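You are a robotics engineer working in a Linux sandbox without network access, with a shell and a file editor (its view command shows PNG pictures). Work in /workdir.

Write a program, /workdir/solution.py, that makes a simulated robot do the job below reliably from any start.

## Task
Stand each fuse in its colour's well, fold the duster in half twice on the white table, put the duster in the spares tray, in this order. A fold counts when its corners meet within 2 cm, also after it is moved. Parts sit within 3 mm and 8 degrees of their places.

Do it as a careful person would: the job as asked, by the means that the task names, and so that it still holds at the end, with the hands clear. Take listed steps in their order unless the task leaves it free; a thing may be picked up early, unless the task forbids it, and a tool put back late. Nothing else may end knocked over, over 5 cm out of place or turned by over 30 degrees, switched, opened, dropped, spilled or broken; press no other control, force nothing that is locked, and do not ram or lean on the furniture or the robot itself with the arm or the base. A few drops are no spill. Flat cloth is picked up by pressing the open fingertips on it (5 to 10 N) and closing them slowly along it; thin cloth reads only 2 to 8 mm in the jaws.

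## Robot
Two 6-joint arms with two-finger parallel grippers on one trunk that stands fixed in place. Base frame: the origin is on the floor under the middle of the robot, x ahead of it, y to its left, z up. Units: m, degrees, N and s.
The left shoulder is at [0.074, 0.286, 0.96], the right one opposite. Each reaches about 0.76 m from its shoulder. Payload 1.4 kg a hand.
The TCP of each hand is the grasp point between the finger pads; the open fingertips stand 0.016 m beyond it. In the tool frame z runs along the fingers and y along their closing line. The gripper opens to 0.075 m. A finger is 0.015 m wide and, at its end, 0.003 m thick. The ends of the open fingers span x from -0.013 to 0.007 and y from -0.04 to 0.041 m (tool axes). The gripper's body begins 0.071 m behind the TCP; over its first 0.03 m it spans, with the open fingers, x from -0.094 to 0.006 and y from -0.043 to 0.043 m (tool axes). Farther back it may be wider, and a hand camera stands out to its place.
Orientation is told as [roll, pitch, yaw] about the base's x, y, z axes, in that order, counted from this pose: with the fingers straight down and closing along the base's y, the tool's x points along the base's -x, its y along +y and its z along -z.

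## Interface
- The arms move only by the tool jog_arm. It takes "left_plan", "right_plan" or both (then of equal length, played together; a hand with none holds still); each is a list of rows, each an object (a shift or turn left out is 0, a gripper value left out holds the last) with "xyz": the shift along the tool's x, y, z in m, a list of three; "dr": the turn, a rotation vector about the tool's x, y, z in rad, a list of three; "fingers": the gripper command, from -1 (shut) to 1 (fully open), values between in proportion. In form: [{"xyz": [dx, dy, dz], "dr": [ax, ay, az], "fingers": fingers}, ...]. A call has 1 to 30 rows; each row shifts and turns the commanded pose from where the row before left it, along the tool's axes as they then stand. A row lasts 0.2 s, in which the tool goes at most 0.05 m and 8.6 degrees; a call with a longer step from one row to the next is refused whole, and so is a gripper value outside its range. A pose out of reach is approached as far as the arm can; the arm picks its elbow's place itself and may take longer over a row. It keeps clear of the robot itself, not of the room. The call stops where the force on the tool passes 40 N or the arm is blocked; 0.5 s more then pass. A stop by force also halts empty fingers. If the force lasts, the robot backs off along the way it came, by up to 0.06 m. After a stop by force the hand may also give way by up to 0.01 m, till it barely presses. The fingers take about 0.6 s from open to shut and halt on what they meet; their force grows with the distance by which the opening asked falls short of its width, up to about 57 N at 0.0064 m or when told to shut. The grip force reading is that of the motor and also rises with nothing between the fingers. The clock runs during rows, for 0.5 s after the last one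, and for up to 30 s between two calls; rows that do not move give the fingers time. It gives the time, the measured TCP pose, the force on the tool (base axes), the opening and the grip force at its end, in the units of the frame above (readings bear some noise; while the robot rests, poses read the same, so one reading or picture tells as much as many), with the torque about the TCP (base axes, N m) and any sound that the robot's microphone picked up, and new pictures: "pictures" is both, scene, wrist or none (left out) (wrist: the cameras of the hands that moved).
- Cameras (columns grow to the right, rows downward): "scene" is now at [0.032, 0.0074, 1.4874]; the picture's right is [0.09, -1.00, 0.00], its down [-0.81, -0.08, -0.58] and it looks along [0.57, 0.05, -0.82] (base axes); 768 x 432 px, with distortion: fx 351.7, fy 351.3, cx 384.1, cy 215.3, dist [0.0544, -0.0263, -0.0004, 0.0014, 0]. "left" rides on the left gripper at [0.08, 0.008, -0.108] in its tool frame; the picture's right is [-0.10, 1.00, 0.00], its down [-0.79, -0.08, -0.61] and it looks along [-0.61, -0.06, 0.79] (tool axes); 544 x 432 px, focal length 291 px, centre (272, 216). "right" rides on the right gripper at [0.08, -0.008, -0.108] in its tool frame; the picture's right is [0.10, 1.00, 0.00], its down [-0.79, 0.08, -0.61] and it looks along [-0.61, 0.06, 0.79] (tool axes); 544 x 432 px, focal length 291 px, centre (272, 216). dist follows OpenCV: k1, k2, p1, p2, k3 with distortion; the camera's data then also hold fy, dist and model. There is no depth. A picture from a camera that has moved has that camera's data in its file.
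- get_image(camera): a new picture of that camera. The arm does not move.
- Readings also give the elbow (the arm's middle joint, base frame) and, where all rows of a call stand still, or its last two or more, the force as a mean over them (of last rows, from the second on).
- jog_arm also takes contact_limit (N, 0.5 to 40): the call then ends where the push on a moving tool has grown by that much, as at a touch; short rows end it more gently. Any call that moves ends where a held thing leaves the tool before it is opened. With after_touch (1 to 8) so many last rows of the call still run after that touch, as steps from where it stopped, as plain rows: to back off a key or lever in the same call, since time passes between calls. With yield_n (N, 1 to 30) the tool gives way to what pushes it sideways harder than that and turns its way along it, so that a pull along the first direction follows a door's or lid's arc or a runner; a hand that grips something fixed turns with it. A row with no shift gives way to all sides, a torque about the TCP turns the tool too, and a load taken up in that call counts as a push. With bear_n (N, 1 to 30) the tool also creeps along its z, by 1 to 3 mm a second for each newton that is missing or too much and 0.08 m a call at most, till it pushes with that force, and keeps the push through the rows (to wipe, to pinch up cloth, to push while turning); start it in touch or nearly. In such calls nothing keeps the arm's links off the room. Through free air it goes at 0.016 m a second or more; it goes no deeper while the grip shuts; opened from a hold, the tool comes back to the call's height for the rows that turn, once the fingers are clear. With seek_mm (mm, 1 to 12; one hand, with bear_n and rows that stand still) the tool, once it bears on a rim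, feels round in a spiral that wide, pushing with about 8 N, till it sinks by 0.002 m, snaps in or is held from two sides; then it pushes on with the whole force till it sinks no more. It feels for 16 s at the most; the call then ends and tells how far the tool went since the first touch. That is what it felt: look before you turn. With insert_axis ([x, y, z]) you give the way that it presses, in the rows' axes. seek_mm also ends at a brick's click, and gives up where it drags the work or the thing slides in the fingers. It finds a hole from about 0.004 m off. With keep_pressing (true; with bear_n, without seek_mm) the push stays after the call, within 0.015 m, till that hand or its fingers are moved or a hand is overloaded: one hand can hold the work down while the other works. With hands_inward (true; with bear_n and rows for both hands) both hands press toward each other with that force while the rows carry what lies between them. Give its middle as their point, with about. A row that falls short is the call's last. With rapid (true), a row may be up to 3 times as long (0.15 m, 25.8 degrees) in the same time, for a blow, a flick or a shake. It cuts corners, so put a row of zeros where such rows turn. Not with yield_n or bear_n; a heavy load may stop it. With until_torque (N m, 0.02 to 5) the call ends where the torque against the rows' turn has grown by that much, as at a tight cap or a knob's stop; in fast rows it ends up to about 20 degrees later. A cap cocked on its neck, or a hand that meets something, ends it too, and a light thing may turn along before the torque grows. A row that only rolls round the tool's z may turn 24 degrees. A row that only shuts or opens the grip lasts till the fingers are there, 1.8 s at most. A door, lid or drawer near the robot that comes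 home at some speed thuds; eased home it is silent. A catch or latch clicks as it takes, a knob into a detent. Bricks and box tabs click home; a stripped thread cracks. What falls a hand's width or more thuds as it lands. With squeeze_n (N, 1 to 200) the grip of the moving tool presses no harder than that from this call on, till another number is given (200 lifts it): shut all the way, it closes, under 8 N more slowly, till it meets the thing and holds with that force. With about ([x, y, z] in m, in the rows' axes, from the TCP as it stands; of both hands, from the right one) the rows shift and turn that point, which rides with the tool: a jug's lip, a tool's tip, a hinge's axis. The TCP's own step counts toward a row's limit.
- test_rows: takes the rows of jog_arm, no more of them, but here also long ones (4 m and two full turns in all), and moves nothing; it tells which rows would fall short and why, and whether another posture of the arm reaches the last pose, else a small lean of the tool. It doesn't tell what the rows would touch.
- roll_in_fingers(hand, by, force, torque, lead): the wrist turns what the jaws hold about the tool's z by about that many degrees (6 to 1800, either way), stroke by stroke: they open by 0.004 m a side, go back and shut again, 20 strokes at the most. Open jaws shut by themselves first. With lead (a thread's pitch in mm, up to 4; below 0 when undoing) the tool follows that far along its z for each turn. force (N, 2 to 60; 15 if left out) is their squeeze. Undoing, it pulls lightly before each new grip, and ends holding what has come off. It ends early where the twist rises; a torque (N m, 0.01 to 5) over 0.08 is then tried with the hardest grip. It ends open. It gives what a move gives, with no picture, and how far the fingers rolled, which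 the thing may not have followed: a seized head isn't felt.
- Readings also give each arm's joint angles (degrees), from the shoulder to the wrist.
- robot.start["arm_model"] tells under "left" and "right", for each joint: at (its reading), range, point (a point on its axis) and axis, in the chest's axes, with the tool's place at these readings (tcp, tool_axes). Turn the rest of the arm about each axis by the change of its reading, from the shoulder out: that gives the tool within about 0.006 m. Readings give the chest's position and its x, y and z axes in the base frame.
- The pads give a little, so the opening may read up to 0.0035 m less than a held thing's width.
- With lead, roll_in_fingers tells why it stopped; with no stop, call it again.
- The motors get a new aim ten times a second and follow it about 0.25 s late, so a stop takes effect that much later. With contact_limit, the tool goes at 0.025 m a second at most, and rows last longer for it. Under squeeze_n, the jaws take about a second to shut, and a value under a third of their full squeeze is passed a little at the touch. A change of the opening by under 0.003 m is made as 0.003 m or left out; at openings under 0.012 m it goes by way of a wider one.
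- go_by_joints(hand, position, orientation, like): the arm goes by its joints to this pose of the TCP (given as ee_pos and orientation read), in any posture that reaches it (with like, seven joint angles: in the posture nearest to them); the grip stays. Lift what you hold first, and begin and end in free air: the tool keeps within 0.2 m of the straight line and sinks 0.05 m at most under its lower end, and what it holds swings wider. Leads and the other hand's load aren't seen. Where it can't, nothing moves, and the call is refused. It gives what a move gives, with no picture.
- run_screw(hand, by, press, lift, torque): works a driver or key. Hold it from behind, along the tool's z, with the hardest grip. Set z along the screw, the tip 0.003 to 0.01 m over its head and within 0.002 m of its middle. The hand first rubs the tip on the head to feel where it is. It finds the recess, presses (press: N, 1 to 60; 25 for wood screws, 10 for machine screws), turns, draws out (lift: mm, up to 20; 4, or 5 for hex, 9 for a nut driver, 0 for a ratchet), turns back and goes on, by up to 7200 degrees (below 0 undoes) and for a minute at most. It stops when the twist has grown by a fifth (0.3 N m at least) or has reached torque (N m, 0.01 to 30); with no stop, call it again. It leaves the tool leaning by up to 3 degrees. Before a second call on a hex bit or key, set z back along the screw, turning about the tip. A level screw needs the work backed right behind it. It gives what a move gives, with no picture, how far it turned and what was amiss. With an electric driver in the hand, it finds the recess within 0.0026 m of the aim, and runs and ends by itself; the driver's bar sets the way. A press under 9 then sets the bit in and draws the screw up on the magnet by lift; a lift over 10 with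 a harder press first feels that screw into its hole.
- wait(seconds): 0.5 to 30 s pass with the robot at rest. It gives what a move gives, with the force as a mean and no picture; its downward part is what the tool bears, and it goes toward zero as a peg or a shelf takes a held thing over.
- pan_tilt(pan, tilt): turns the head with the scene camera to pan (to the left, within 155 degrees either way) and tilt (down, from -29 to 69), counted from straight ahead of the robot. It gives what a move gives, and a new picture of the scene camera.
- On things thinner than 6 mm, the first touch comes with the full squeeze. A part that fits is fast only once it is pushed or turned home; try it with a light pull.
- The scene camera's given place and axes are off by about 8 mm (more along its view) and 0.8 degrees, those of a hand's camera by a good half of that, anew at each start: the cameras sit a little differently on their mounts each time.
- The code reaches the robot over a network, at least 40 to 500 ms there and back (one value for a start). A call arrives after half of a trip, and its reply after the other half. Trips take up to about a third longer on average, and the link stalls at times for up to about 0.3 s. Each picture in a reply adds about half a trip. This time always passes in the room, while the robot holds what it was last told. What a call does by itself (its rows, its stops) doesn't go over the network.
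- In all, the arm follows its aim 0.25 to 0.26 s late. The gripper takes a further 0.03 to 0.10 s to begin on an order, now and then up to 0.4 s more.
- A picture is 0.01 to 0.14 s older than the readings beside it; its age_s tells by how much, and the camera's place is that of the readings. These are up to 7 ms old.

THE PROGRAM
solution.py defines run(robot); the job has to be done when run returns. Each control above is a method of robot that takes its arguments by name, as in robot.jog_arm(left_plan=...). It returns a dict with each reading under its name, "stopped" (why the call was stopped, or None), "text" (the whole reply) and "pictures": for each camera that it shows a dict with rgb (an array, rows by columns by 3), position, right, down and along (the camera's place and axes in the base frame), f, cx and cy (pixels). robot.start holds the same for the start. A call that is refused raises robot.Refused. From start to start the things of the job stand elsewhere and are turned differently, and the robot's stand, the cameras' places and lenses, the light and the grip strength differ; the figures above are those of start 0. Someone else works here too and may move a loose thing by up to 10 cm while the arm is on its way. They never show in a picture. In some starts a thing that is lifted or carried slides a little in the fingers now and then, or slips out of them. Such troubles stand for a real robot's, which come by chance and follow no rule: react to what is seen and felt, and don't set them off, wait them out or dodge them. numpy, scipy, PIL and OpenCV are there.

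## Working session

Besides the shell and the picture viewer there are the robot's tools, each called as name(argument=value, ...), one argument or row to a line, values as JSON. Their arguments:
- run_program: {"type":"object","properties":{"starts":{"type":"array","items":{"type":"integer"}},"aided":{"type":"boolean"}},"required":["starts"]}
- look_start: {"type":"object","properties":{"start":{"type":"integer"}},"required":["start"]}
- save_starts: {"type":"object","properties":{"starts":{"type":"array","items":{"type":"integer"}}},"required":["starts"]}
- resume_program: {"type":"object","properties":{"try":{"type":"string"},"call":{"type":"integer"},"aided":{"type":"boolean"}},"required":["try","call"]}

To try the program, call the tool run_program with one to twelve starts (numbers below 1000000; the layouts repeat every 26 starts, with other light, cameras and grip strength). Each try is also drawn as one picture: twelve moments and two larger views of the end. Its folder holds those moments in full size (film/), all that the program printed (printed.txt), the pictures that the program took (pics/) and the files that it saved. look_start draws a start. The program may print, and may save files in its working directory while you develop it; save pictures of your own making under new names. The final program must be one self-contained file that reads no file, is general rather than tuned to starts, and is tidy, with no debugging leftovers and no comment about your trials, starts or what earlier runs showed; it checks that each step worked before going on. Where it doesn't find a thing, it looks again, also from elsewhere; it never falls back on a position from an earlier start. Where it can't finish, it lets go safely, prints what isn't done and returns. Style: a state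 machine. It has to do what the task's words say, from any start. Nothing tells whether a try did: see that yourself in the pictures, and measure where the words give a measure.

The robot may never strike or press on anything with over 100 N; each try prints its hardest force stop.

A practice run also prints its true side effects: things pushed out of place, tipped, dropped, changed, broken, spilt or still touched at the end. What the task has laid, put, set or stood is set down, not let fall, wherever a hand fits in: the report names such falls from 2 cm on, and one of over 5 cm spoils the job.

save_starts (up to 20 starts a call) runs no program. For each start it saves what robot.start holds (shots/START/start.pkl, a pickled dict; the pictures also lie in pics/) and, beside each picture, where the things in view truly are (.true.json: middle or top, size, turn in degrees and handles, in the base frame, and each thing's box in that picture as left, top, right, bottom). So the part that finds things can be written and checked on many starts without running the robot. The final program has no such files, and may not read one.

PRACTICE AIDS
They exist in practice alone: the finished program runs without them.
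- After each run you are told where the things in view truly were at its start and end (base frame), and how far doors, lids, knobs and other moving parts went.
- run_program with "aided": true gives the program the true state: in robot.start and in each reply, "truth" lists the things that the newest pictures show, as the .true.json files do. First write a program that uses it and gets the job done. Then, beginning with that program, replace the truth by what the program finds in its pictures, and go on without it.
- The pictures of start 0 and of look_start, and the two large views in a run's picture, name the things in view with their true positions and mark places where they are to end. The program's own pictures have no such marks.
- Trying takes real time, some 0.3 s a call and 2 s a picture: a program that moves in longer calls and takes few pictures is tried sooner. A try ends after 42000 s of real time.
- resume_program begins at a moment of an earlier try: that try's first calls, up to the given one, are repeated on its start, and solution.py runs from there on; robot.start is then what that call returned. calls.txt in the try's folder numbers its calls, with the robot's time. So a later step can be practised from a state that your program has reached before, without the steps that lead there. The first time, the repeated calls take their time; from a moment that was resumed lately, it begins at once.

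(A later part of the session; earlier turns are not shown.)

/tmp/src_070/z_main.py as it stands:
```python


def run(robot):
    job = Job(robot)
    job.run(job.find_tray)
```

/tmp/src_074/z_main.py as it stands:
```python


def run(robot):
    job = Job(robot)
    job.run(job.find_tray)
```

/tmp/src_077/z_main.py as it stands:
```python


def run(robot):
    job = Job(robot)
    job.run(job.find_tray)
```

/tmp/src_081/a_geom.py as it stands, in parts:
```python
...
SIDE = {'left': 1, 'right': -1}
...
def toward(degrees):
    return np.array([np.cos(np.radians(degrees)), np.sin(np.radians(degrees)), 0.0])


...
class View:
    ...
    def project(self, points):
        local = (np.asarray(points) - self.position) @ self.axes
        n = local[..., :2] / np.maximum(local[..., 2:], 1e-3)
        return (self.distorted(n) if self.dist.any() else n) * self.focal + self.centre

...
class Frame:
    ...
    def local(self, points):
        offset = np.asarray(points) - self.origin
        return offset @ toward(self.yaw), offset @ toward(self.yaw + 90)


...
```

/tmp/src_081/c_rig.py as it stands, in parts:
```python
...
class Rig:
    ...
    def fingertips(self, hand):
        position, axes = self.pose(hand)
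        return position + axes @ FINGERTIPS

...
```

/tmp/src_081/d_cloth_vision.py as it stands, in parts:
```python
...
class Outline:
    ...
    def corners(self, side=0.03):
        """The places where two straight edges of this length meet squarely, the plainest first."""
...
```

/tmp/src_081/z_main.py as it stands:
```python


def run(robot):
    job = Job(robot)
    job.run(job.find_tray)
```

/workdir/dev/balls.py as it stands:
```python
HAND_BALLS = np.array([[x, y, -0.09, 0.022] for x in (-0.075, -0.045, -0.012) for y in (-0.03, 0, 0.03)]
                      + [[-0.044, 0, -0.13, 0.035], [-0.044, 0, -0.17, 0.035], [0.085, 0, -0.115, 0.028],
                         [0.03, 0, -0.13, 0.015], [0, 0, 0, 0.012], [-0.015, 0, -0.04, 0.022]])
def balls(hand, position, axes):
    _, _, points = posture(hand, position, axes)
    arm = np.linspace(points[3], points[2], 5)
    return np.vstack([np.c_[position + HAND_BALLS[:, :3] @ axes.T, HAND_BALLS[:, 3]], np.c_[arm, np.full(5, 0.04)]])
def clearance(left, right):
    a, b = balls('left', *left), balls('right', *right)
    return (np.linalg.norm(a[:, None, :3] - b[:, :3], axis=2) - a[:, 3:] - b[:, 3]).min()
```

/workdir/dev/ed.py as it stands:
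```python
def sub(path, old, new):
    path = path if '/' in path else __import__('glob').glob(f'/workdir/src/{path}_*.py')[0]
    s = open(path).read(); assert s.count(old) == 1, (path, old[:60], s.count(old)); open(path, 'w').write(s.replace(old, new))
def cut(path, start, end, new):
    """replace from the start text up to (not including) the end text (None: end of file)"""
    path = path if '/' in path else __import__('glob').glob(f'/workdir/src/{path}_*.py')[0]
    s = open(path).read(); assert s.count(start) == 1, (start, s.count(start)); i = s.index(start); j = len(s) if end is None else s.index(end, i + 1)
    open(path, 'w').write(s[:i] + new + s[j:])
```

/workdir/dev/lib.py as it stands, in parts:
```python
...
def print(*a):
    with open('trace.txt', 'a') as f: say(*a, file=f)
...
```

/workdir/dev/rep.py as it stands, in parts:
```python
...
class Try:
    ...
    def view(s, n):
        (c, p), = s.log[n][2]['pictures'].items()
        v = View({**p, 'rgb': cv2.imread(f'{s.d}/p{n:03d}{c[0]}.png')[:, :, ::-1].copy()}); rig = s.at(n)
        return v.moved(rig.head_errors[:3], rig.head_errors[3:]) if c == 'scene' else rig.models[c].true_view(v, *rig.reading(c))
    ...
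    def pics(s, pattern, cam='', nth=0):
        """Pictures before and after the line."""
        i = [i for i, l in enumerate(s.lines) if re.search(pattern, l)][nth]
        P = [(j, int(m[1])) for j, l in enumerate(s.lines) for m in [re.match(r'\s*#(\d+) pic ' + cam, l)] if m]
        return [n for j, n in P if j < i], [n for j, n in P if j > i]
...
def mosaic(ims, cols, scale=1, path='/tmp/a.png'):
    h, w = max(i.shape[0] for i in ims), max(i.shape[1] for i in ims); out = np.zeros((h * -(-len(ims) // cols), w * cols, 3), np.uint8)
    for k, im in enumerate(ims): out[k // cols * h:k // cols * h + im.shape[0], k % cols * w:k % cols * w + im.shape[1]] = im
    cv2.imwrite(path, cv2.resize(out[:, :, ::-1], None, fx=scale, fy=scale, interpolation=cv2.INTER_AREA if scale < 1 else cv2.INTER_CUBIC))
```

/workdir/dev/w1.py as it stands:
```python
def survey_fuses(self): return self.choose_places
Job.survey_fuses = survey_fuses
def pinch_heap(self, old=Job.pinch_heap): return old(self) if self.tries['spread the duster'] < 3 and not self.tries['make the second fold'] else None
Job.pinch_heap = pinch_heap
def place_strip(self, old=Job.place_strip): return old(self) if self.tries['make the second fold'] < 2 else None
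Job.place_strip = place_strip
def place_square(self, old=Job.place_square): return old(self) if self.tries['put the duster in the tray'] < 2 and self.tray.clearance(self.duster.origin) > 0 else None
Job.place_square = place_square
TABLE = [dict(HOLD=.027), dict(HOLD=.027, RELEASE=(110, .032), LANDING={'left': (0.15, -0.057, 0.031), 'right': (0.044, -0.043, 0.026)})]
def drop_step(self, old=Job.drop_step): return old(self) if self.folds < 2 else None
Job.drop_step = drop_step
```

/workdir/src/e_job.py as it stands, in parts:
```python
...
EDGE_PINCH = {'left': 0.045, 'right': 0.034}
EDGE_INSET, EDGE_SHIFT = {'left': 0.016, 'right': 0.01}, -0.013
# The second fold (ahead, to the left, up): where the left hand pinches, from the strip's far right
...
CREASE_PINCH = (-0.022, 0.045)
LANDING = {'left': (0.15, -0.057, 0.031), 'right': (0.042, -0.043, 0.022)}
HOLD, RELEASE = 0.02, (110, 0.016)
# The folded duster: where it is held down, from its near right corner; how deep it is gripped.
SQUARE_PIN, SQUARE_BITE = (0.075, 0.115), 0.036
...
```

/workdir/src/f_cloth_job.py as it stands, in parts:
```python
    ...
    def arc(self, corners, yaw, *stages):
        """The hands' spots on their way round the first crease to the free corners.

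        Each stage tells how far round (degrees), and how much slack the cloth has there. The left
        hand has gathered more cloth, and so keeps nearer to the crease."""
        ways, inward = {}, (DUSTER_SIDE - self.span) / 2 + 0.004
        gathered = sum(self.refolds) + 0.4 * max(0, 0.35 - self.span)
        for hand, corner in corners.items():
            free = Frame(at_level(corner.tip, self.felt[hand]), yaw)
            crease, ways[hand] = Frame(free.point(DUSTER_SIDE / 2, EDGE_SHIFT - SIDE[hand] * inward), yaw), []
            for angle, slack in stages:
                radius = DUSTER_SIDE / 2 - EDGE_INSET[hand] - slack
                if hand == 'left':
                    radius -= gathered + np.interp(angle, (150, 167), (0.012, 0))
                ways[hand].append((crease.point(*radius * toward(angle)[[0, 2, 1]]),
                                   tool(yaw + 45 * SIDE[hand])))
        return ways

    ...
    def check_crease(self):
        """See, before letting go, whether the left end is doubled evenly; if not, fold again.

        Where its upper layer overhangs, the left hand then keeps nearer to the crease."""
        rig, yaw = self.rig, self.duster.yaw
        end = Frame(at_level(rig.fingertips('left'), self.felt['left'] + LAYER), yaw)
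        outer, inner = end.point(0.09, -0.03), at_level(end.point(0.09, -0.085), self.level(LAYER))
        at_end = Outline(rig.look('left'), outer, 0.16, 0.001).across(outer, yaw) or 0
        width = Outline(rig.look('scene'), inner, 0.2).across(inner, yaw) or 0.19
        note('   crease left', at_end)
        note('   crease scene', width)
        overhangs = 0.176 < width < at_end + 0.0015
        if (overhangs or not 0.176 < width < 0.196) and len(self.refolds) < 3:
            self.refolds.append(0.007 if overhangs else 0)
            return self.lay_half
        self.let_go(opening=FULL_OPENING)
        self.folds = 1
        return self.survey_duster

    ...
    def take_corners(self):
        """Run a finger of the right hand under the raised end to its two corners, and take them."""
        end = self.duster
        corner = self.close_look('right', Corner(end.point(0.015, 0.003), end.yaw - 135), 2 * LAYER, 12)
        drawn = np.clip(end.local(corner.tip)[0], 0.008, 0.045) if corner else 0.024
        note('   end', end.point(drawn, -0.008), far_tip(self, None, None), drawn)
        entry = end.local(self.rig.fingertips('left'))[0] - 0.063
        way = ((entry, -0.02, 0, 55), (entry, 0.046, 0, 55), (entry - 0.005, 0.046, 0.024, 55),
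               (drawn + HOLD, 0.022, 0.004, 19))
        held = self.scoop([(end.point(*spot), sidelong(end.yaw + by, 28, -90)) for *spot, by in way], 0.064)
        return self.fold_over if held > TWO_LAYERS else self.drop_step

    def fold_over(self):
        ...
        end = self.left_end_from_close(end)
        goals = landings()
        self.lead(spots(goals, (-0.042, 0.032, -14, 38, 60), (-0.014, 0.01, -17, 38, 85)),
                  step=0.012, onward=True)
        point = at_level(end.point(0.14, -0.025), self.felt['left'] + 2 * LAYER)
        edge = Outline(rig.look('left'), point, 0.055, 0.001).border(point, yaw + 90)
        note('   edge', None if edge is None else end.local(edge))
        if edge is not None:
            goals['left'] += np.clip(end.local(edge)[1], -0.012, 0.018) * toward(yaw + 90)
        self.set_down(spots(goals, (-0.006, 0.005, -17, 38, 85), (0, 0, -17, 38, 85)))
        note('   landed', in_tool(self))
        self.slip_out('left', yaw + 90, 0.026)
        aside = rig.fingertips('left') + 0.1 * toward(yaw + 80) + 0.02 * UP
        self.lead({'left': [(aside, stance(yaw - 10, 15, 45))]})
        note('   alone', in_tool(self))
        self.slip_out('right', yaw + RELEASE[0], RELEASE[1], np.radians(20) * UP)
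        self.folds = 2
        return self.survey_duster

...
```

```bash
cd /workdir && cat > /tmp/e.py <<'E'
from ed import *
sub('e', "{'left': 0.016, 'right': 0.01}, -0.013", "{'left': 0.02, 'right': 0.01}, -0.013")
sub('e', "LANDING = {'left': (0.15, -0.057, 0.031), 'right': (0.042, -0.043, 0.022)}\nHOLD, RELEASE = 0.02, (110, 0.016)\n", "LANDING = {'left': (0.148, -0.057, 0.031), 'right': (0.04, -0.043, 0.022)}\n")
sub('f', "0.4 * max(0, 0.35 - self.span)", "0.3 * max(0, 0.35 - self.span)")
sub('f', "drawn + HOLD", "drawn + 0.02")
sub('f', "yaw + RELEASE[0], RELEASE[1]", "yaw + 110, 0.016")
sub('f', """        Where its upper layer overhangs, the left hand then keeps nearer to the crease.""", """        Where its upper layer was drawn too far, the left hand then keeps nearer to the crease.""")
sub('f', """        overhangs = 0.176 < width < at_end + 0.0015
        if (overhangs or not 0.176 < width < 0.196) and len(self.refolds) < 3:
            self.refolds.append(0.007 if overhangs else 0)
""", """        too_far = width < max(0.176, at_end + 0.0015)
        if (too_far or width > 0.196) and len(self.refolds) < 3:
            self.refolds.append(0.006 if too_far else 0)
""")
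sub('f', """            goals['left'] += np.clip(end.local(edge)[1], -0.012, 0.018) * toward(yaw + 90)
""", """            goals['left'] += np.clip(end.local(edge)[1], -0.012, 0.018) * toward(yaw + 90)
        # A taut edge draws the hands together: the right one then has it far from its corners.
        drawn = sum(side * (goals[hand] - rig.fingertips(hand)) for hand, side in SIDE.items()) @ toward(yaw)
        goals['right'] += 1.4 * np.clip(drawn, 0, 0.012) * toward(yaw)
""")
E
PYTHONPATH=dev python /tmp/e.py; sed -i 's/^TABLE = .*/TABLE = [dict()]/' dev/w1.py; cat dev/w2.py; python dev/build.py extra=w1 && V=0 python dev/mock.py 3 c | tail -3
python - <<'E'
print([1248+k for k in (1,3,4,5,6,8,9,11,12,14,18,19)])
E
```

```text
def pinch_heap(self, old=Job.pinch_heap): return old(self) if self.tries['spread the duster'] < 3 and not self.tries['make the second fold'] else None
Job.pinch_heap = pinch_heap
def place_strip(self, old=Job.place_strip): return old(self) if self.tries['make the second fold'] < 2 else None
Job.place_strip = place_strip
def place_square(self, old=Job.place_square): return old(self) if self.tries['put the duster in the tray'] < 2 and self.tray.clearance(self.duster.origin) > 0 else None
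Job.place_square = place_square
TABLE = [dict()]
def drop_step(self, old=Job.drop_step): return old(self) if self.folds < 2 else None
Job.drop_step = drop_step
2062 lines
Not done: stand the fuses in their wells
time 7.616400957107544
[1249, 1251, 1252, 1253, 1254, 1256, 1257, 1259, 1260, 1262, 1266, 1267]
```

```bash
cd /workdir && python dev/build.py extra=w2 && cp -r src /tmp/src_083
```

```text
2060 lines
```

run_program(
  starts=[1248,1249,1250,1251,1252,1253,1254,1255,1256,1257,1258,1259],
  aided=true,
)

```text
start 1248: the program ran to its end; ended at 555 s after 313 calls; force stops 0; side effects: none; picture: runs/083_start1248/film.png
truly, at the start (base frame, m): green spare fuse middle [0.397, -0.263, 0.769], turned -96.0 degrees; red spare fuse middle [0.496, -0.064, 0.769], turned -45.0 degrees; blue spare fuse middle [0.402, -0.377, 0.769], turned -85.0 degrees; yellow spare fuse middle [0.382, -0.162, 0.769], turned -106.0 degrees; white spare fuse middle [0.405, -0.336, 0.769], turned -78.0 degrees; duster middle [0.502, 0.25, 0.762], its own corners [[0.434, 0.33, 0.741], [0.428, 0.2, 0.768], [0.493, 0.147, 0.741], [0.597, 0.379, 0.741]], 29% lying open; white table top [0.581, 0.05, 0.74], turned -77.0 degrees; spares tray top [0.642, -0.243, 0.744], turned -77.0 degrees
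truly, at the end (base frame, m): green spare fuse middle [0.465, -0.178, 0.773], turned -95.0 degrees; red spare fuse middle [0.477, -0.228, 0.773], turned -3.0 degrees; blue spare fuse middle [0.488, -0.278, 0.773], turned -86.0 degrees; yellow spare fuse middle [0.499, -0.328, 0.773], turned -107.0 degrees; white spare fuse middle [0.51, -0.378, 0.773], turned -129.0 degrees; duster middle [0.637, -0.271, 0.752], its own corners [[0.555, -0.188, 0.746], [0.567, -0.164, 0.745], [0.567, -0.168, 0.754], [0.556, -0.186, 0.745]], 25% lying open; white table top [0.581, 0.05, 0.74], turned -77.0 degrees; spares tray top [0.642, -0.243, 0.744], turned -77.0 degrees; spares tray middle [0.612, -0.25, 0.755], turned -77.0 degrees
Not done: put the duster in the tray

start 1249: the program ran to its end; ended at 669 s after 338 calls; force stops 0; side effects: none; picture: runs/083_start1249/film.png
truly, at the start (base frame, m): green spare fuse middle [0.306, -0.33, 0.769], turned -76.0 degrees; red spare fuse middle [0.301, -0.127, 0.769], turned -52.0 degrees; blue spare fuse middle [0.342, -0.467, 0.769], turned -68.0 degrees; yellow spare fuse middle [0.304, -0.233, 0.769], turned -93.0 degrees; white spare fuse middle [0.323, -0.42, 0.769], turned -92.0 degrees; duster middle [0.469, 0.184, 0.762], its own corners [[0.407, 0.269, 0.741], [0.392, 0.139, 0.768], [0.453, 0.082, 0.741], [0.573, 0.306, 0.741]], 29% lying open; white table top [0.533, -0.021, 0.74], turned -81.0 degrees; spares tray top [0.574, -0.318, 0.744], turned -81.0 degrees; spares tray middle [0.544, -0.323, 0.755], turned -81.0 degrees
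truly, at the end (base frame, m): green spare fuse middle [0.403, -0.24, 0.773], turned -76.0 degrees; red spare fuse middle [0.41, -0.291, 0.773], turned -50.0 degrees; blue spare fuse middle [0.418, -0.342, 0.773], turned -27.0 degrees; yellow spare fuse middle [0.425, -0.393, 0.773], turned -92.0 degrees; white spare fuse middle [0.433, -0.442, 0.773], turned -92.0 degrees; duster middle [0.569, -0.329, 0.75], its own corners [[0.494, -0.234, 0.747], [0.497, -0.235, 0.748], [0.495, -0.233, 0.75], [0.49, -0.236, 0.745]], 25% lying open; white table top [0.533, -0.021, 0.74], turned -81.0 degrees; spares tray top [0.574, -0.318, 0.744], turned -81.0 degrees; spares tray middle [0.544, -0.323, 0.755], turned -81.0 degrees
The job is done.

start 1250: the program ran to its end; ended at 543 s after 315 calls; force stops 0; side effects: none; picture: runs/083_start1250/film.png
truly, at the start (base frame, m): green spare fuse middle [0.388, -0.235, 0.769], turned -63.0 degrees; red spare fuse middle [0.471, -0.045, 0.769], turned -35.0 degrees; blue spare fuse middle [0.535, -0.426, 0.769], turned -95.0 degrees; yellow spare fuse middle [0.379, -0.176, 0.769], turned -88.0 degrees; white spare fuse middle [0.423, -0.347, 0.769], turned -59.0 degrees; duster middle [0.492, 0.272, 0.762], its own corners [[0.421, 0.349, 0.741], [0.42, 0.219, 0.768], [0.487, 0.169, 0.741], [0.581, 0.404, 0.741]], 29% lying open; white table top [0.579, 0.076, 0.74], turned -75.0 degrees; spares tray top [0.653, -0.215, 0.744], turned -75.0 degrees; spares tray middle [0.623, -0.223, 0.755], turned -75.0 degrees
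truly, at the end (base frame, m): green spare fuse middle [0.473, -0.158, 0.773], turned -64.0 degrees; red spare fuse middle [0.486, -0.207, 0.773], turned -24.0 degrees; blue spare fuse middle [0.501, -0.256, 0.773], turned -105.0 degrees; yellow spare fuse middle [0.513, -0.305, 0.773], turned -87.0 degrees; white spare fuse middle [0.526, -0.355, 0.773], turned -59.0 degrees; duster middle [0.649, -0.242, 0.75], its own corners [[0.574, -0.147, 0.747], [0.582, -0.142, 0.748], [0.579, -0.146, 0.753], [0.572, -0.144, 0.745]], 25% lying open; white table top [0.579, 0.076, 0.74], turned -75.0 degrees; spares tray top [0.653, -0.215, 0.744], turned -75.0 degrees; spares tray middle [0.623, -0.223, 0.755], turned -75.0 degrees
The job is done.

start 1251: the program ran to its end; ended at 460 s after 267 calls; force stops 0; side effects: none; picture: runs/083_start1251/film.png
truly, at the start (base frame, m): green spare fuse middle [0.298, -0.284, 0.769], turned -94.0 degrees; red spare fuse middle [0.269, -0.168, 0.769], turned -86.0 degrees; blue spare fuse middle [0.311, -0.423, 0.769], turned -100.0 degrees; yellow spare fuse middle [0.285, -0.218, 0.769], turned -92.0 degrees; white spare fuse middle [0.3, -0.333, 0.769], turned -75.0 degrees; duster middle [0.479, 0.199, 0.762], its own corners [[0.423, 0.288, 0.741], [0.398, 0.16, 0.768], [0.455, 0.098, 0.741], [0.592, 0.312, 0.741]], 29% lying open; white table top [0.527, -0.01, 0.74], turned -86.0 degrees; spares tray top [0.545, -0.31, 0.744], turned -86.0 degrees; spares tray middle [0.514, -0.312, 0.755], turned -86.0 degrees
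truly, at the end (base frame, m): green spare fuse middle [0.38, -0.219, 0.773], turned -134.0 degrees; red spare fuse middle [0.384, -0.271, 0.773], turned -126.0 degrees; blue spare fuse middle [0.388, -0.321, 0.773], turned -100.0 degrees; yellow spare fuse middle [0.391, -0.372, 0.773], turned -60.0 degrees; white spare fuse middle [0.395, -0.424, 0.773], turned -75.0 degrees; duster middle [0.539, -0.322, 0.749], its own corners [[0.442, -0.243, 0.747], [0.451, -0.246, 0.748], [0.449, -0.243, 0.75], [0.442, -0.243, 0.745]], 26% lying open; white table top [0.527, -0.01, 0.74], turned -86.0 degrees; spares tray top [0.545, -0.31, 0.744], turned -86.0 degrees; spares tray middle [0.514, -0.312, 0.755], turned -86.0 degrees
The job is done.

start 1252: the program ran to its end; ended at 463 s after 270 calls; force stops 0; side effects: none; picture: runs/083_start1252/film.png
truly, at the start (base frame, m): green spare fuse middle [0.323, -0.283, 0.769], turned -110.0 degrees; red spare fuse middle [0.284, -0.19, 0.769], turned -66.0 degrees; blue spare fuse middle [0.373, -0.461, 0.769], turned -56.0 degrees; yellow spare fuse middle [0.292, -0.111, 0.769], turned -104.0 degrees; white spare fuse middle [0.33, -0.337, 0.769], turned -80.0 degrees; duster middle [0.428, 0.215, 0.762], its own corners [[0.36, 0.296, 0.741], [0.353, 0.166, 0.768], [0.418, 0.112, 0.741], [0.524, 0.343, 0.741]], 29% lying open; white table top [0.504, 0.014, 0.74], turned -78.0 degrees; spares tray top [0.563, -0.28, 0.744], turned -78.0 degrees; spares tray middle [0.532, -0.286, 0.755], turned -78.0 degrees
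truly, at the end (base frame, m): green spare fuse middle [0.387, -0.213, 0.773], turned -140.0 degrees; red spare fuse middle [0.397, -0.263, 0.773], turned -85.0 degrees; blue spare fuse middle [0.408, -0.313, 0.773], turned -56.0 degrees; yellow spare fuse middle [0.419, -0.363, 0.773], turned -104.0 degrees; white spare fuse middle [0.429, -0.412, 0.773], turned -80.0 degrees; duster middle [0.556, -0.287, 0.749], its own corners [[0.462, -0.208, 0.746], [0.466, -0.208, 0.748], [0.466, -0.207, 0.749], [0.464, -0.206, 0.745]], 26% lying open; white table top [0.504, 0.014, 0.74], turned -78.0 degrees; spares tray top [0.563, -0.28, 0.744], turned -78.0 degrees; spares tray middle [0.532, -0.286, 0.755], turned -78.0 degrees
The job is done.

start 1253: the program ran to its end; ended at 567 s after 307 calls; force stops 0; side effects: none; picture: runs/083_start1253/film.png
truly, at the start (base frame, m): green spare fuse middle [0.278, -0.343, 0.769], turned -86.0 degrees; red spare fuse middle [0.401, -0.155, 0.769], turned -119.0 degrees; blue spare fuse middle [0.302, -0.462, 0.769], turned -82.0 degrees; yellow spare fuse middle [0.286, -0.249, 0.769], turned -69.0 degrees; white spare fuse middle [0.277, -0.414, 0.769], turned -82.0 degrees; duster middle [0.454, 0.16, 0.762], its own corners [[0.396, 0.248, 0.741], [0.374, 0.119, 0.768], [0.433, 0.059, 0.741], [0.563, 0.277, 0.741]], 29% lying open; white table top [0.508, -0.048, 0.74], turned -84.0 degrees; spares tray top [0.534, -0.346, 0.744], turned -84.0 degrees; spares tray middle [0.503, -0.35, 0.755], turned -84.0 degrees
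truly, at the end (base frame, m): green spare fuse middle [0.367, -0.261, 0.773], turned -116.0 degrees; red spare fuse middle [0.371, -0.311, 0.773], turned -119.0 degrees; blue spare fuse middle [0.377, -0.363, 0.773], turned -62.0 degrees; yellow spare fuse middle [0.382, -0.414, 0.773], turned -90.0 degrees; white spare fuse middle [0.387, -0.464, 0.773], turned -113.0 degrees; duster middle [0.528, -0.359, 0.752], its own corners [[0.435, -0.269, 0.754], [0.47, -0.271, 0.75], [0.45, -0.273, 0.751], [0.43, -0.273, 0.756]], 27% lying open; white table top [0.508, -0.048, 0.74], turned -84.0 degrees; spares tray top [0.534, -0.346, 0.744], turned -84.0 degrees; spares tray middle [0.503, -0.35, 0.755], turned -84.0 degrees
The job is done.

start 1254: the program ran to its end; ended at 572 s after 284 calls; force stops 0; side effects: none; picture: runs/083_start1254/film.png
truly, at the start (base frame, m): green spare fuse middle [0.244, -0.33, 0.769], turned -75.0 degrees; red spare fuse middle [0.279, -0.18, 0.769], turned -113.0 degrees; blue spare fuse middle [0.249, -0.452, 0.769], turned -67.0 degrees; yellow spare fuse middle [0.251, -0.22, 0.769], turned -80.0 degrees; white spare fuse middle [0.25, -0.405, 0.769], turned -85.0 degrees; duster middle [0.451, 0.155, 0.762], its own corners [[0.396, 0.244, 0.741], [0.37, 0.117, 0.768], [0.426, 0.054, 0.741], [0.565, 0.267, 0.741]], 29% lying open; white table top [0.497, -0.055, 0.74], turned -86.0 degrees; spares tray top [0.511, -0.355, 0.744], turned -86.0 degrees; spares tray middle [0.48, -0.357, 0.755], turned -86.0 degrees
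truly, at the end (base frame, m): green spare fuse middle [0.347, -0.262, 0.773], turned -146.0 degrees; red spare fuse middle [0.351, -0.313, 0.773], turned -133.0 degrees; blue spare fuse middle [0.354, -0.364, 0.773], turned -125.0 degrees; yellow spare fuse middle [0.357, -0.416, 0.773], turned -130.0 degrees; white spare fuse middle [0.36, -0.466, 0.773], turned -146.0 degrees; duster middle [0.511, -0.369, 0.749], its own corners [[0.411, -0.296, 0.747], [0.417, -0.289, 0.747], [0.414, -0.293, 0.75], [0.413, -0.295, 0.745]], 26% lying open; white table top [0.497, -0.055, 0.74], turned -86.0 degrees; spares tray top [0.511, -0.355, 0.744], turned -86.0 degrees; spares tray middle [0.48, -0.357, 0.755], turned -86.0 degrees
The job is done.

start 1255: the program ran to its end; ended at 526 s after 301 calls; force stops 0; side effects: none; picture: runs/083_start1255/film.png
truly, at the start (base frame, m): green spare fuse middle [0.346, -0.268, 0.769], turned -77.0 degrees; red spare fuse middle [0.345, -0.072, 0.769], turned -89.0 degrees; blue spare fuse middle [0.474, -0.442, 0.769], turned -98.0 degrees; yellow spare fuse middle [0.299, -0.18, 0.769], turned -73.0 degrees; white spare fuse middle [0.337, -0.315, 0.769], turned -67.0 degrees; duster middle [0.425, 0.257, 0.762], its own corners [[0.354, 0.333, 0.741], [0.354, 0.203, 0.768], [0.421, 0.153, 0.741], [0.514, 0.389, 0.741]], 29% lying open; white table top [0.513, 0.061, 0.74], turned -75.0 degrees; spares tray top [0.589, -0.23, 0.744], turned -75.0 degrees; spares tray middle [0.559, -0.238, 0.755], turned -75.0 degrees
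truly, at the end (base frame, m): green spare fuse middle [0.409, -0.174, 0.773], turned -108.0 degrees; red spare fuse middle [0.422, -0.222, 0.773], turned -89.0 degrees; blue spare fuse middle [0.437, -0.271, 0.773], turned -98.0 degrees; yellow spare fuse middle [0.449, -0.321, 0.773], turned -83.0 degrees; white spare fuse middle [0.463, -0.371, 0.773], turned -67.0 degrees; duster middle [0.583, -0.239, 0.749], its own corners [[0.487, -0.162, 0.746], [0.492, -0.162, 0.748], [0.49, -0.167, 0.756], [0.488, -0.161, 0.745]], 26% lying open; white table top [0.513, 0.061, 0.74], turned -75.0 degrees; spares tray top [0.589, -0.23, 0.744], turned -75.0 degrees; spares tray middle [0.559, -0.238, 0.755], turned -75.0 degrees
The job is done.

start 1256: the program ran to its end; ended at 500 s after 271 calls; force stops 0; side effects: none; picture: runs/083_start1256/film.png
truly, at the start (base frame, m): green spare fuse middle [0.317, -0.218, 0.769], turned -60.0 degrees; red spare fuse middle [0.285, -0.092, 0.769], turned -85.0 degrees; blue spare fuse middle [0.364, -0.336, 0.769], turned -61.0 degrees; yellow spare fuse middle [0.292, -0.139, 0.769], turned -83.0 degrees; white spare fuse middle [0.337, -0.283, 0.769], turned -91.0 degrees; duster middle [0.402, 0.316, 0.762], its own corners [[0.329, 0.391, 0.741], [0.331, 0.261, 0.768], [0.4, 0.212, 0.741], [0.488, 0.45, 0.741]], 29% lying open; white table top [0.493, 0.121, 0.74], turned -74.0 degrees; spares tray top [0.575, -0.167, 0.744], turned -74.0 degrees; spares tray middle [0.545, -0.176, 0.755], turned -74.0 degrees
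truly, at the end (base frame, m): green spare fuse middle [0.394, -0.115, 0.773], turned -60.0 degrees; red spare fuse middle [0.409, -0.164, 0.773], turned -136.0 degrees; blue spare fuse middle [0.423, -0.211, 0.773], turned -61.0 degrees; yellow spare fuse middle [0.437, -0.261, 0.773], turned -73.0 degrees; white spare fuse middle [0.452, -0.311, 0.773], turned -91.0 degrees; duster middle [0.575, -0.179, 0.749], its own corners [[0.472, -0.111, 0.755], [0.484, -0.104, 0.754], [0.475, -0.115, 0.758], [0.474, -0.112, 0.753]], 26% lying open; white table top [0.493, 0.121, 0.74], turned -74.0 degrees; spares tray top [0.575, -0.167, 0.744], turned -74.0 degrees; spares tray middle [0.545, -0.176, 0.755], turned -74.0 degrees
The job is done.

start 1257: the program ran to its end; ended at 507 s after 272 calls; force stops 0; side effects: none; picture: runs/083_start1257/film.png
truly, at the start (base frame, m): green spare fuse middle [0.271, -0.331, 0.769], turned -81.0 degrees; red spare fuse middle [0.283, -0.128, 0.769], turned -116.0 degrees; blue spare fuse middle [0.303, -0.453, 0.769], turned -103.0 degrees; yellow spare fuse middle [0.26, -0.198, 0.769], turned -113.0 degrees; white spare fuse middle [0.3, -0.408, 0.769], turned -74.0 degrees; duster middle [0.437, 0.182, 0.762], its own corners [[0.376, 0.267, 0.741], [0.359, 0.138, 0.768], [0.42, 0.08, 0.741], [0.542, 0.303, 0.741]], 29% lying open; white table top [0.5, -0.024, 0.74], turned -82.0 degrees; spares tray top [0.538, -0.321, 0.744], turned -82.0 degrees; spares tray middle [0.507, -0.326, 0.755], turned -82.0 degrees
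truly, at the end (base frame, m): green spare fuse middle [0.367, -0.242, 0.773], turned -121.0 degrees; red spare fuse middle [0.374, -0.293, 0.773], turned -136.0 degrees; blue spare fuse middle [0.381, -0.344, 0.773], turned -104.0 degrees; yellow spare fuse middle [0.389, -0.395, 0.773], turned -163.0 degrees; white spare fuse middle [0.396, -0.445, 0.773], turned -125.0 degrees; duster middle [0.537, -0.334, 0.75], its own corners [[0.439, -0.263, 0.749], [0.445, -0.255, 0.749], [0.444, -0.258, 0.753], [0.44, -0.264, 0.747]], 25% lying open; white table top [0.5, -0.024, 0.74], turned -82.0 degrees; spares tray top [0.538, -0.321, 0.744], turned -82.0 degrees; spares tray middle [0.507, -0.326, 0.755], turned -82.0 degrees
The job is done.

start 1258: the program ran to its end; ended at 599 s after 302 calls; force stops 0; side effects: none; picture: runs/083_start1258/film.png
truly, at the start (base frame, m): green spare fuse middle [0.333, -0.297, 0.769], turned -60.0 degrees; red spare fuse middle [0.296, -0.118, 0.769], turned -77.0 degrees; blue spare fuse middle [0.362, -0.415, 0.769], turned -109.0 degrees; yellow spare fuse middle [0.31, -0.249, 0.769], turned -71.0 degrees; white spare fuse middle [0.34, -0.364, 0.769], turned -54.0 degrees; duster middle [0.413, 0.233, 0.762], its own corners [[0.342, 0.309, 0.741], [0.342, 0.179, 0.768], [0.41, 0.129, 0.741], [0.502, 0.366, 0.741]], 29% lying open; white table top [0.501, 0.037, 0.74], turned -75.0 degrees; spares tray top [0.577, -0.254, 0.744], turned -75.0 degrees; spares tray middle [0.547, -0.262, 0.755], turned -75.0 degrees
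truly, at the end (base frame, m): green spare fuse middle [0.397, -0.197, 0.773], turned -29.0 degrees; red spare fuse middle [0.411, -0.245, 0.773], turned -77.0 degrees; blue spare fuse middle [0.424, -0.296, 0.773], turned -79.0 degrees; yellow spare fuse middle [0.438, -0.344, 0.773], turned -71.0 degrees; white spare fuse middle [0.451, -0.394, 0.773], turned -54.0 degrees; duster middle [0.575, -0.264, 0.749], its own corners [[0.49, -0.178, 0.747], [0.492, -0.177, 0.748], [0.491, -0.178, 0.75], [0.485, -0.181, 0.745]], 25% lying open; white table top [0.501, 0.037, 0.74], turned -75.0 degrees; spares tray top [0.577, -0.254, 0.744], turned -75.0 degrees; spares tray middle [0.547, -0.262, 0.755], turned -75.0 degrees
The job is done.

start 1259: the program ran to its end; ended at 501 s after 274 calls; force stops 0; side effects: none; picture: runs/083_start1259/film.png
truly, at the start (base frame, m): green spare fuse middle [0.34, -0.308, 0.769], turned -90.0 degrees; red spare fuse middle [0.375, -0.114, 0.769], turned -90.0 degrees; blue spare fuse middle [0.396, -0.472, 0.769], turned -76.0 degrees; yellow spare fuse middle [0.33, -0.229, 0.769], turned -88.0 degrees; white spare fuse middle [0.348, -0.383, 0.769], turned -77.0 degrees; duster middle [0.446, 0.207, 0.762], its own corners [[0.376, 0.285, 0.741], [0.373, 0.155, 0.768], [0.44, 0.104, 0.741], [0.538, 0.338, 0.741]], 29% lying open; white table top [0.529, 0.009, 0.74], turned -76.0 degrees; spares tray top [0.597, -0.283, 0.744], turned -76.0 degrees; spares tray middle [0.567, -0.291, 0.755], turned -76.0 degrees
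truly, at the end (base frame, m): green spare fuse middle [0.419, -0.222, 0.773], turned -90.0 degrees; red spare fuse middle [0.431, -0.271, 0.773], turned -89.0 degrees; blue spare fuse middle [0.443, -0.322, 0.773], turned -77.0 degrees; yellow spare fuse middle [0.456, -0.37, 0.773], turned -88.0 degrees; white spare fuse middle [0.468, -0.42, 0.773], turned -77.0 degrees; duster middle [0.593, -0.292, 0.748], its own corners [[0.498, -0.206, 0.747], [0.512, -0.207, 0.748], [0.509, -0.219, 0.75], [0.499, -0.208, 0.745]], 27% lying open; white table top [0.529, 0.009, 0.74], turned -76.0 degrees; spares tray top [0.597, -0.283, 0.744], turned -76.0 degrees; spares tray middle [0.567, -0.291, 0.755], turned -76.0 degrees
The job is done.
```

```bash
cd /workdir && R=$(ls runs | tail -1 | cut -c1-3); python dev/f23.py $R; python dev/f25.py | head -8; python dev/f22.py $R
```

```text
      d03 l03 d12 l12 first span jaw left scene n box end
083 1252 -6 0 2 6 -5 339 17 179 189 1 190 5
083 1254 -5 1 2 3 -4 349 17 176 186 2 188 9
083 1257 -4 7 6 5 -2 339 19 180 189 1 189 10
083 1255 -3 -1 4 3 -2 340 15 190 189 4 189 13
083 1259 -3 6 11 2 -2 345 17 176 184 1 186 17
083 1248 -2 -2 4 8 -3 338 16 184 187 1 188 27
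083 1251 -2 2 6 6 -1 344 17 181 190 1 188 10
083 1256 0 -1 13 2 5 342 19 181 189 1 189 15
083 1253 2 3 23 1 3 346 22 192 195 3 196 40
083 1250 7 -2 -1 10 10 337 17 174 184 1 185 11
083 1249 12 5 -1 11 19 336 18 178 189 1 189 8
083 1258 12 2 1 12 20 334 17 177 186 1 186 9
{'d03': 1.0, 'l03': 0.08, 'd12': -0.25, 'l12': 0.73, 'first': 0.98, 'span': -0.59, 'jaw': 0.13, 'left': -0.23, 'scene': -0.11, 'n': -0.22, 'box': -0.16, 'end': -0.08}
[  0.6   1.8   5.8   5.7   3.2 340.8  17.6 180.7 188.    1.5 188.5  14.5] [6.  2.9 6.5 3.7 8.5 4.3 1.7 5.5 2.8 1.  2.7 9.5]
0 28 0 {} []
28 31 1 {'ok': 1} [0]
31 34 1 {'ok': 1} [-2]
34 37 5 {'ok': 5} [6, -6, -4, -4, -2]
37 40 2 {'ok': 1, 'over': 1} [-1]
40 43 2 {'ok': 2} [1, 11]
43 46 1 {'ok': 1} [11]
46 80 6 {'wide': 2, 'over': 3, 'ok': 1} [-3]
      table end land far span ahead slit near z drawn jaw d03
1252 4 3 15 38 107 22 50 44 24 18 6 -5
1255 6 3 17 42 108 28 45 42 21 16 4 -2
1249 6 4 20 41 104 24 41 48 23 20 4 4
1258 6 4 17 38 106 33 45 50 22 23 5 5
1254 5 4 17 34 109 17 41 43 23 17 4 -5
1257 8 6 18 34 110 31 47 44 25 20 4 -1
1256 11 7 20 31 109 21 37 40 22 25 4 -3
1251 8 8 16 28 109 26 43 46 25 18 8 -2
1250 11 8 26 49 96 40 50 54 21 26 4 4
1259 11 10 23 40 91 23 41 58 24 24 3 -3
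1248 7 17 26 42 99 52 51 51 21 27 5 -3
1253 23 26 30 44 111 8 42 46 24 16 9 3
{'table': 0.84, 'end': 1.0, 'land': 0.84, 'far': 0.31, 'span': -0.04, 'ahead': -0.11, 'slit': 0.0, 'near': 0.24, 'z': 0.03, 'drawn': 0.07, 'jaw': 0.58, 'd03': 0.18}
[4.8 6.5 4.6 5.5 6.  0.  4.2 4.9 1.5 0.  1.5 3.4]
```

```bash
cd /workdir && cat > dev/tr.sh <<'E'
# tr.sh RUN START from to
grep -v "pic \|slid\|arrive\|pressed\|^ *#[0-9]* *$" runs/$(printf %03d $1)_start$2/trace.txt | sed -n "/$3/,/$4/p" | grep -B1 "^[^T]" | grep -v "^--" | cut -c1-170 | sed 's/ 2-3.*spread//'
E
sh dev/tr.sh 83 1248 take_corners finish; echo; sh dev/tr.sh 83 1253 pinch_edge place_strip | grep -v "corner\|lay_half\|fold_back"
```

```text
#237 t=435 take_corners
TRUTH [[335 421 2] [445 75 8] [441 68 1] [337 424 1]] top 44 | 0-3 [-3 -2 1] 1-2 [6 6 7] 371
  corner right ([412.1 68 734.9], [17 -15 0], 12, 0.3581)
   end [0.4101 0.0754 0.7309] seen-true [-22 7 -8] 0.02721
TRUTH [[335 421 2] [438 82 35] [435 76 35] [337 424 1]] top 43 | 0-3 [-3 -2 1] 1-2 [4 5 0] 363
   closed {right: (2.5, 0)}  rel tips [[1 -34 20] [-4 -39 20]]
#254 t=452 fold_over
TRUTH [[400 91 2] [497 -130 193] [496 -133 198] [401 94 1]] top 198 | 0-3 [-2 -3 1] 1-2 [2 3 -5] 315
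   stack [0.3813 0.1041 0.7319] 15 (0.05181, -0.2476) rel tips [[-1 -9 48] [-2 -11 53]]
TRUTH [[400 93 2] [448 22 109] [447 27 117] [401 96 1]] top 117 | 0-3 [-2 -3 1] 1-2 [0 -5 -8] 143
   near (-0.004735, -0.04) 
   left (0.045, -0.01172)
TRUTH [[400 93 2] [426 74 55] [424 81 60] [401 96 1]] top 60 | 0-3 [-2 -3 1] 1-2 [0 -7 -5] 65
   edge (0.14, -0.0009023)
TRUTH [[400 93 2] [429 88 43] [427 95 48] [401 96 1]] top 48 | 0-3 [-2 -3 1] 1-2 [0 -7 -5] 54
   aimed {left: [536.2 76.5 757], right: [436.3 67.1 751.7]} 
   landed rel tips [[-2 22 31] [-2 29 36]]
   released 
   alone rel tips [[-2 22 31] [-2 29 36]]
TRUTH [[397 91 2] [404 103 1] [400 106 13] [399 95 1]] top 29 | 0-3 [-3 -3 1] 1-2 [3 -4 -12] 19
   released 
#273 t=481 survey_duster
survey [0.4235 -0.0668 0.7289] 14.04 size 0.1868 0.1794 1.032
   in tray ([-23.6706 172.324], [215.494 394.605])
#276 t=490 place_square
TRUTH [[430 191 2] [436 213 1] [434 209 10] [432 195 1]] top 29 | 0-3 [-3 -3 1] 1-2 [3 3 -9] 23
#282 t=504 take_square
   by 60
  corner right [436.5 31.2 736.9] [-16 -9 0] 0 0.9674
   by 60
TRUTH [[430 191 2] [436 213 1] [434 209 10] [432 195 1]] top 38 | 0-3 [-3 -3 1] 1-2 [3 3 -9] 23
   closed {right: (3.6, 0)}  rel tips [[-49 139 -4] [-52 135 5]]
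TRUTH [[430 192 2] [436 214 1] [433 211 10] [432 195 1]] top 39 | 0-3 [-3 -2 1] 1-2 [4 2 -9] 23
#301 t=532 stow
   by 40
TRUTH [[560 -163 6] [570 -139 5] [570 -143 13] [561 -161 5]] top 84 | 0-3 [-1 -2 1] 1-2 [1 4 -8] 26
   last (0.1588, -0.03431) (0.1372, -0.06115) -14.63
TRUTH [[555 -188 6] [568 -165 5] [567 -169 13] [556 -186 5]] top 72 | 0-3 [-1 -2 1] 1-2 [2 4 -8] 26
   aimed {right: [622.7 -302.2 758.2]} 
TRUTH [[555 -188 6] [567 -164 5] [567 -168 14] [556 -186 5]] top 60 | 0-3 [-1 -2 1] 1-2 [1 4 -9] 27
   released 
#311 t=551 survey_duster
survey [0.5332 -0.3577 0.7289] -5.274 size 0.1858 0.1979 1.01
   in tray ([33.4204 249.702], [-141.02 101.737])
#313 t=555 place_square

#146 t=287 pinch_edge
TRUTH [[346 336 22] [388 4 11] [671 9 2] [672 369 1]] top 38 | 0-3 [-327 -22 21] 1-2 [-283 5 9] 463
   closed {left: (2.2, 0, [-9 5 -0]), right: (1.5, 0, [-6 -8 -0])}
#156 t=306 lift_edge
TRUTH [[345 341 176] [347 16 158] [644 15 1] [617 379 1]] top 176 | 0-3 [-273 -28 175] 1-2 [-297 11 157] 479
TRUTH [[577 354 133] [588 8 139] [344 6 1] [370 370 14]] top 139 | 0-3 [206 -23 119] 1-2 [244 -7 138] 441
taut 345 (2.2, 1.2)
TRUTH [[577 354 133] [587 9 138] [344 6 1] [370 370 14]] top 138 | 0-3 [206 -23 119] 1-2 [243 -5 137] 439
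laid [0.3627 0.2032 0.7405] -3.937 0.3714 0.003532
TRUTH [[473 350 91] [398 11 89] [326 6 1] [382 367 14]] top 91 | 0-3 [90 -20 77] 1-2 [72 2 88] 385
TRUTH [[455 351 75] [364 11 69] [307 8 1] [381 366 14]] top 75 | 0-3 [73 -18 61] 1-2 [57 1 68] 381
TRUTH [[409 350 47] [345 9 35] [298 2 1] [346 360 14]] top 47 | 0-3 [63 -12 33] 1-2 [47 5 34] 368
   aimed {left: [387.9 350.8 763], right: [331.9 18.4 763.8]} 
#172 t=333 check_crease
TRUTH [[409 350 46] [345 9 35] [298 2 1] [346 360 14]] top 46 | 0-3 [63 -12 32] 1-2 [47 5 34] 368
   crease left 0.1936
   crease scene 0.2043
TRUTH [[577 355 134] [587 6 126] [311 14 1] [345 376 14]] top 134 | 0-3 [231 -29 120] 1-2 [276 -18 125] 456
taut 345 (2.2, 1.2)
TRUTH [[576 355 133] [587 7 126] [311 14 1] [345 376 14]] top 133 | 0-3 [230 -29 119] 1-2 [276 -17 125] 455
laid [0.3319 0.2092 0.7405] -5.131 0.369 0.003579
TRUTH [[445 355 91] [366 17 85] [294 14 1] [358 374 14]] top 91 | 0-3 [86 -22 77] 1-2 [72 0 84] 384
TRUTH [[427 356 75] [331 17 68] [273 15 1] [355 372 14]] top 75 | 0-3 [71 -19 61] 1-2 [58 0 67] 381
TRUTH [[384 356 47] [313 17 32] [269 14 1] [340 371 14]] top 47 | 0-3 [43 -17 33] 1-2 [44 1 31] 364
   aimed {left: [361.9 355.9 762.3], right: [299.4 25.2 761.7]} 
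#188 t=359 check_crease
   crease left 0.1988
   crease scene 0.1968
TRUTH [[575 355 130] [585 5 124] [311 12 1] [350 376 14]] top 130 | 0-3 [224 -29 116] 1-2 [274 -17 123] 453
taut 346 (2.2, 1.2)
TRUTH [[576 355 130] [585 5 124] [311 12 1] [350 376 14]] top 130 | 0-3 [225 -29 116] 1-2 [274 -17 123] 453
laid [0.3349 0.2092 0.7405] -6.009 0.3725 0.004632
TRUTH [[454 355 90] [364 17 87] [293 14 1] [362 373 14]] top 90 | 0-3 [91 -21 76] 1-2 [71 1 86] 387
TRUTH [[436 353 76] [330 17 67] [272 17 1] [362 372 14]] top 76 | 0-3 [73 -22 62] 1-2 [58 -2 66] 381
TRUTH [[394 354 49] [312 18 36] [268 17 1] [356 371 14]] top 49 | 0-3 [37 -18 35] 1-2 [44 -1 35] 365
   aimed {left: [371.9 354.4 763.8], right: [299.1 26.4 765.1]} 
#204 t=385 check_crease
   crease left 0.1925
   crease scene 0.1949
TRUTH [[360 376 13] [294 11 10] [268 17 1] [356 371 14]] top 19 | 0-3 [4 5 -1] 1-2 [26 -7 9] 371
#208 t=389 survey_duster
survey [0.2747 0.0241 0.7405] -11.67 size 0.1965 0.3851 1.01
#211 t=396 place_strip
```

```bash
cd /workdir && grep -h "calibrated" runs/083*/trace.txt | cut -c1-150; grep -h "pressed" runs/083_start1248/trace.txt | cut -c1-120; sh dev/tr.sh 83 1253 pinch_edge place_strip | grep  "corner"; cat > /tmp/v.py <<'E'
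exec(open('/workdir/dev/rep.py').read())
T=Try(83,1253); ims=[]
a=T.pics('crease left','right',-1)[0]; ims+=[T.view(n).rgb for n in a[-2:]]
a=T.pics('crease left','left',-1)[0]; ims+=[T.view(n).rgb for n in a[-5:-4]+a[-2:]]
T=Try(83,1248)
def crop(n):
    v=T.view(n); c=v.project(T.corners(n).mean(0)*[1,1,0]+[.09,-.06,.74]).astype(int)
    return cv2.resize(v.rgb[max(0,c[1]-86):c[1]+86,c[0]-109:c[0]+109],None,fx=2.5,fy=2.5,interpolation=cv2.INTER_CUBIC)
ims+=[crop(T.pics('   stack','scene')[0][-1]),T.view(T.pics('   near','right')[0][-1]).rgb,crop(T.pics('in tray','scene')[0][-1]),crop(T.pics('in tray','scene',1)[0][-1])]
mosaic(ims,3,0.85)
E
python /tmp/v.py
```

```text
calibrated 0.7648 (5, 3, 4, 4, 5, 5, 5, 5, 5, 5) [0.4744 -0.2709 0.7511] 12.98
calibrated 0.7334 (5, 2, 3, 2, 5, 5, 5, 5, 4, 5) [0.417 -0.3386 0.7565] 7.083
calibrated 0.5631 (5, 3, 4, 4, 5, 5, 5, 5, 5, 5) [0.4879 -0.2513 0.7479] 14.75
calibrated 1.155 (5, 3, 4, 2, 5, 5, 5, 5, 4, 5) [0.387 -0.3233 0.7671] 2.205
calibrated 0.9292 (5, 4, 4, 3, 5, 5, 5, 5, 4, 5) [0.4048 -0.3108 0.7637] 10.57
calibrated 0.7204 (5, 3, 3, 3, 5, 5, 5, 5, 5, 5) [0.3759 -0.3534 0.7627] 5.331
calibrated 0.7056 (5, 3, 4, 3, 5, 5, 5, 5, 5, 5) [0.3569 -0.3561 0.7677] 3.668
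calibrated 0.5414 (5, 4, 4, 4, 5, 5, 5, 5, 4, 5) [0.4224 -0.2753 0.7632] 13.42
calibrated 0.6913 (5, 4, 3, 4, 5, 5, 5, 5, 4, 5) [0.4218 -0.2087 0.7671] 15.46
calibrated 0.6761 (5, 3, 4, 4, 5, 5, 5, 5, 4, 5) [0.3717 -0.3447 0.7652] 5.882
calibrated 0.5718 (5, 3, 4, 3, 5, 5, 5, 5, 4, 5) [0.4209 -0.2974 0.7552] 14.66
calibrated 0.6456 (5, 3, 4, 4, 5, 5, 5, 5, 4, 5) [0.43 -0.3298 0.7615] 11.61
   pressed {left: ([-4.4 -3.6 -1.6], 8.8), right: ([-6.8 -5.4 -5.1], 7.8)}
   pressed {left: ([-4.7 -3.3 -2.1], 11.3), right: ([-6.4 -5.2 -5.2], 9.7)}
   pressed {left: ([-4.7 0 7.3], 13.6), right: ([-1.8 -4.4 6], 13.1)}
   pressed {left: ([-3.7 -0.2 9], 0.3), right: ([-1.5 -4.8 7.2], 4.2)}
   pressed {left: ([-6 1.1 -4.1], 1.2), right: ([-3.1 -0.9 -1.2], 6.7)}
   pressed {left: ([-6.5 0.9 -4.9], 4), right: ([-2.7 -0.3 -1], 4.7)}
   pressed {left: ([-9.7 5.2 -8.7], 6.3)}
   pressed {left: ([-9.6 5.1 -9.5], 8.5)}
   pressed {right: ([-0.7 -1 -1], 2.4)}
   pressed {left: ([-3.1 2 1.9], 5.3)}
   pressed {right: ([1.9 -1.3 -6.5], 0)}
   pressed {right: ([2.6 1.6 -6.6], 3.3)}
  corner left ([302.9 355.5 734.1], [-17 -11 0], 0, 0.8966)
  corner right ([362.7 -4.2 735.6], [-16 -6 0], 3, 0.8877)
  corner left None
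  corner right ([314.8 16.1 738.4], [-24 -4 0], 0, 0.7943)
  corner left ([360.9 381.3 739.3], [-26 -5 0], 0, 0.5748)
  corner left None
  corner right ([282.2 22.5 738.4], [-22 -4 0], 0, 0.7927)
  corner left ([334.4 387.1 739.3], [-25 -5 0], 0, 0.5763)
  corner left None
  corner right ([280.8 22.4 738.4], [-24 -4 0], 0, 0.7941)
  corner left ([341.5 387 739.3], [-24 -5 0], 0, 0.5512)
```

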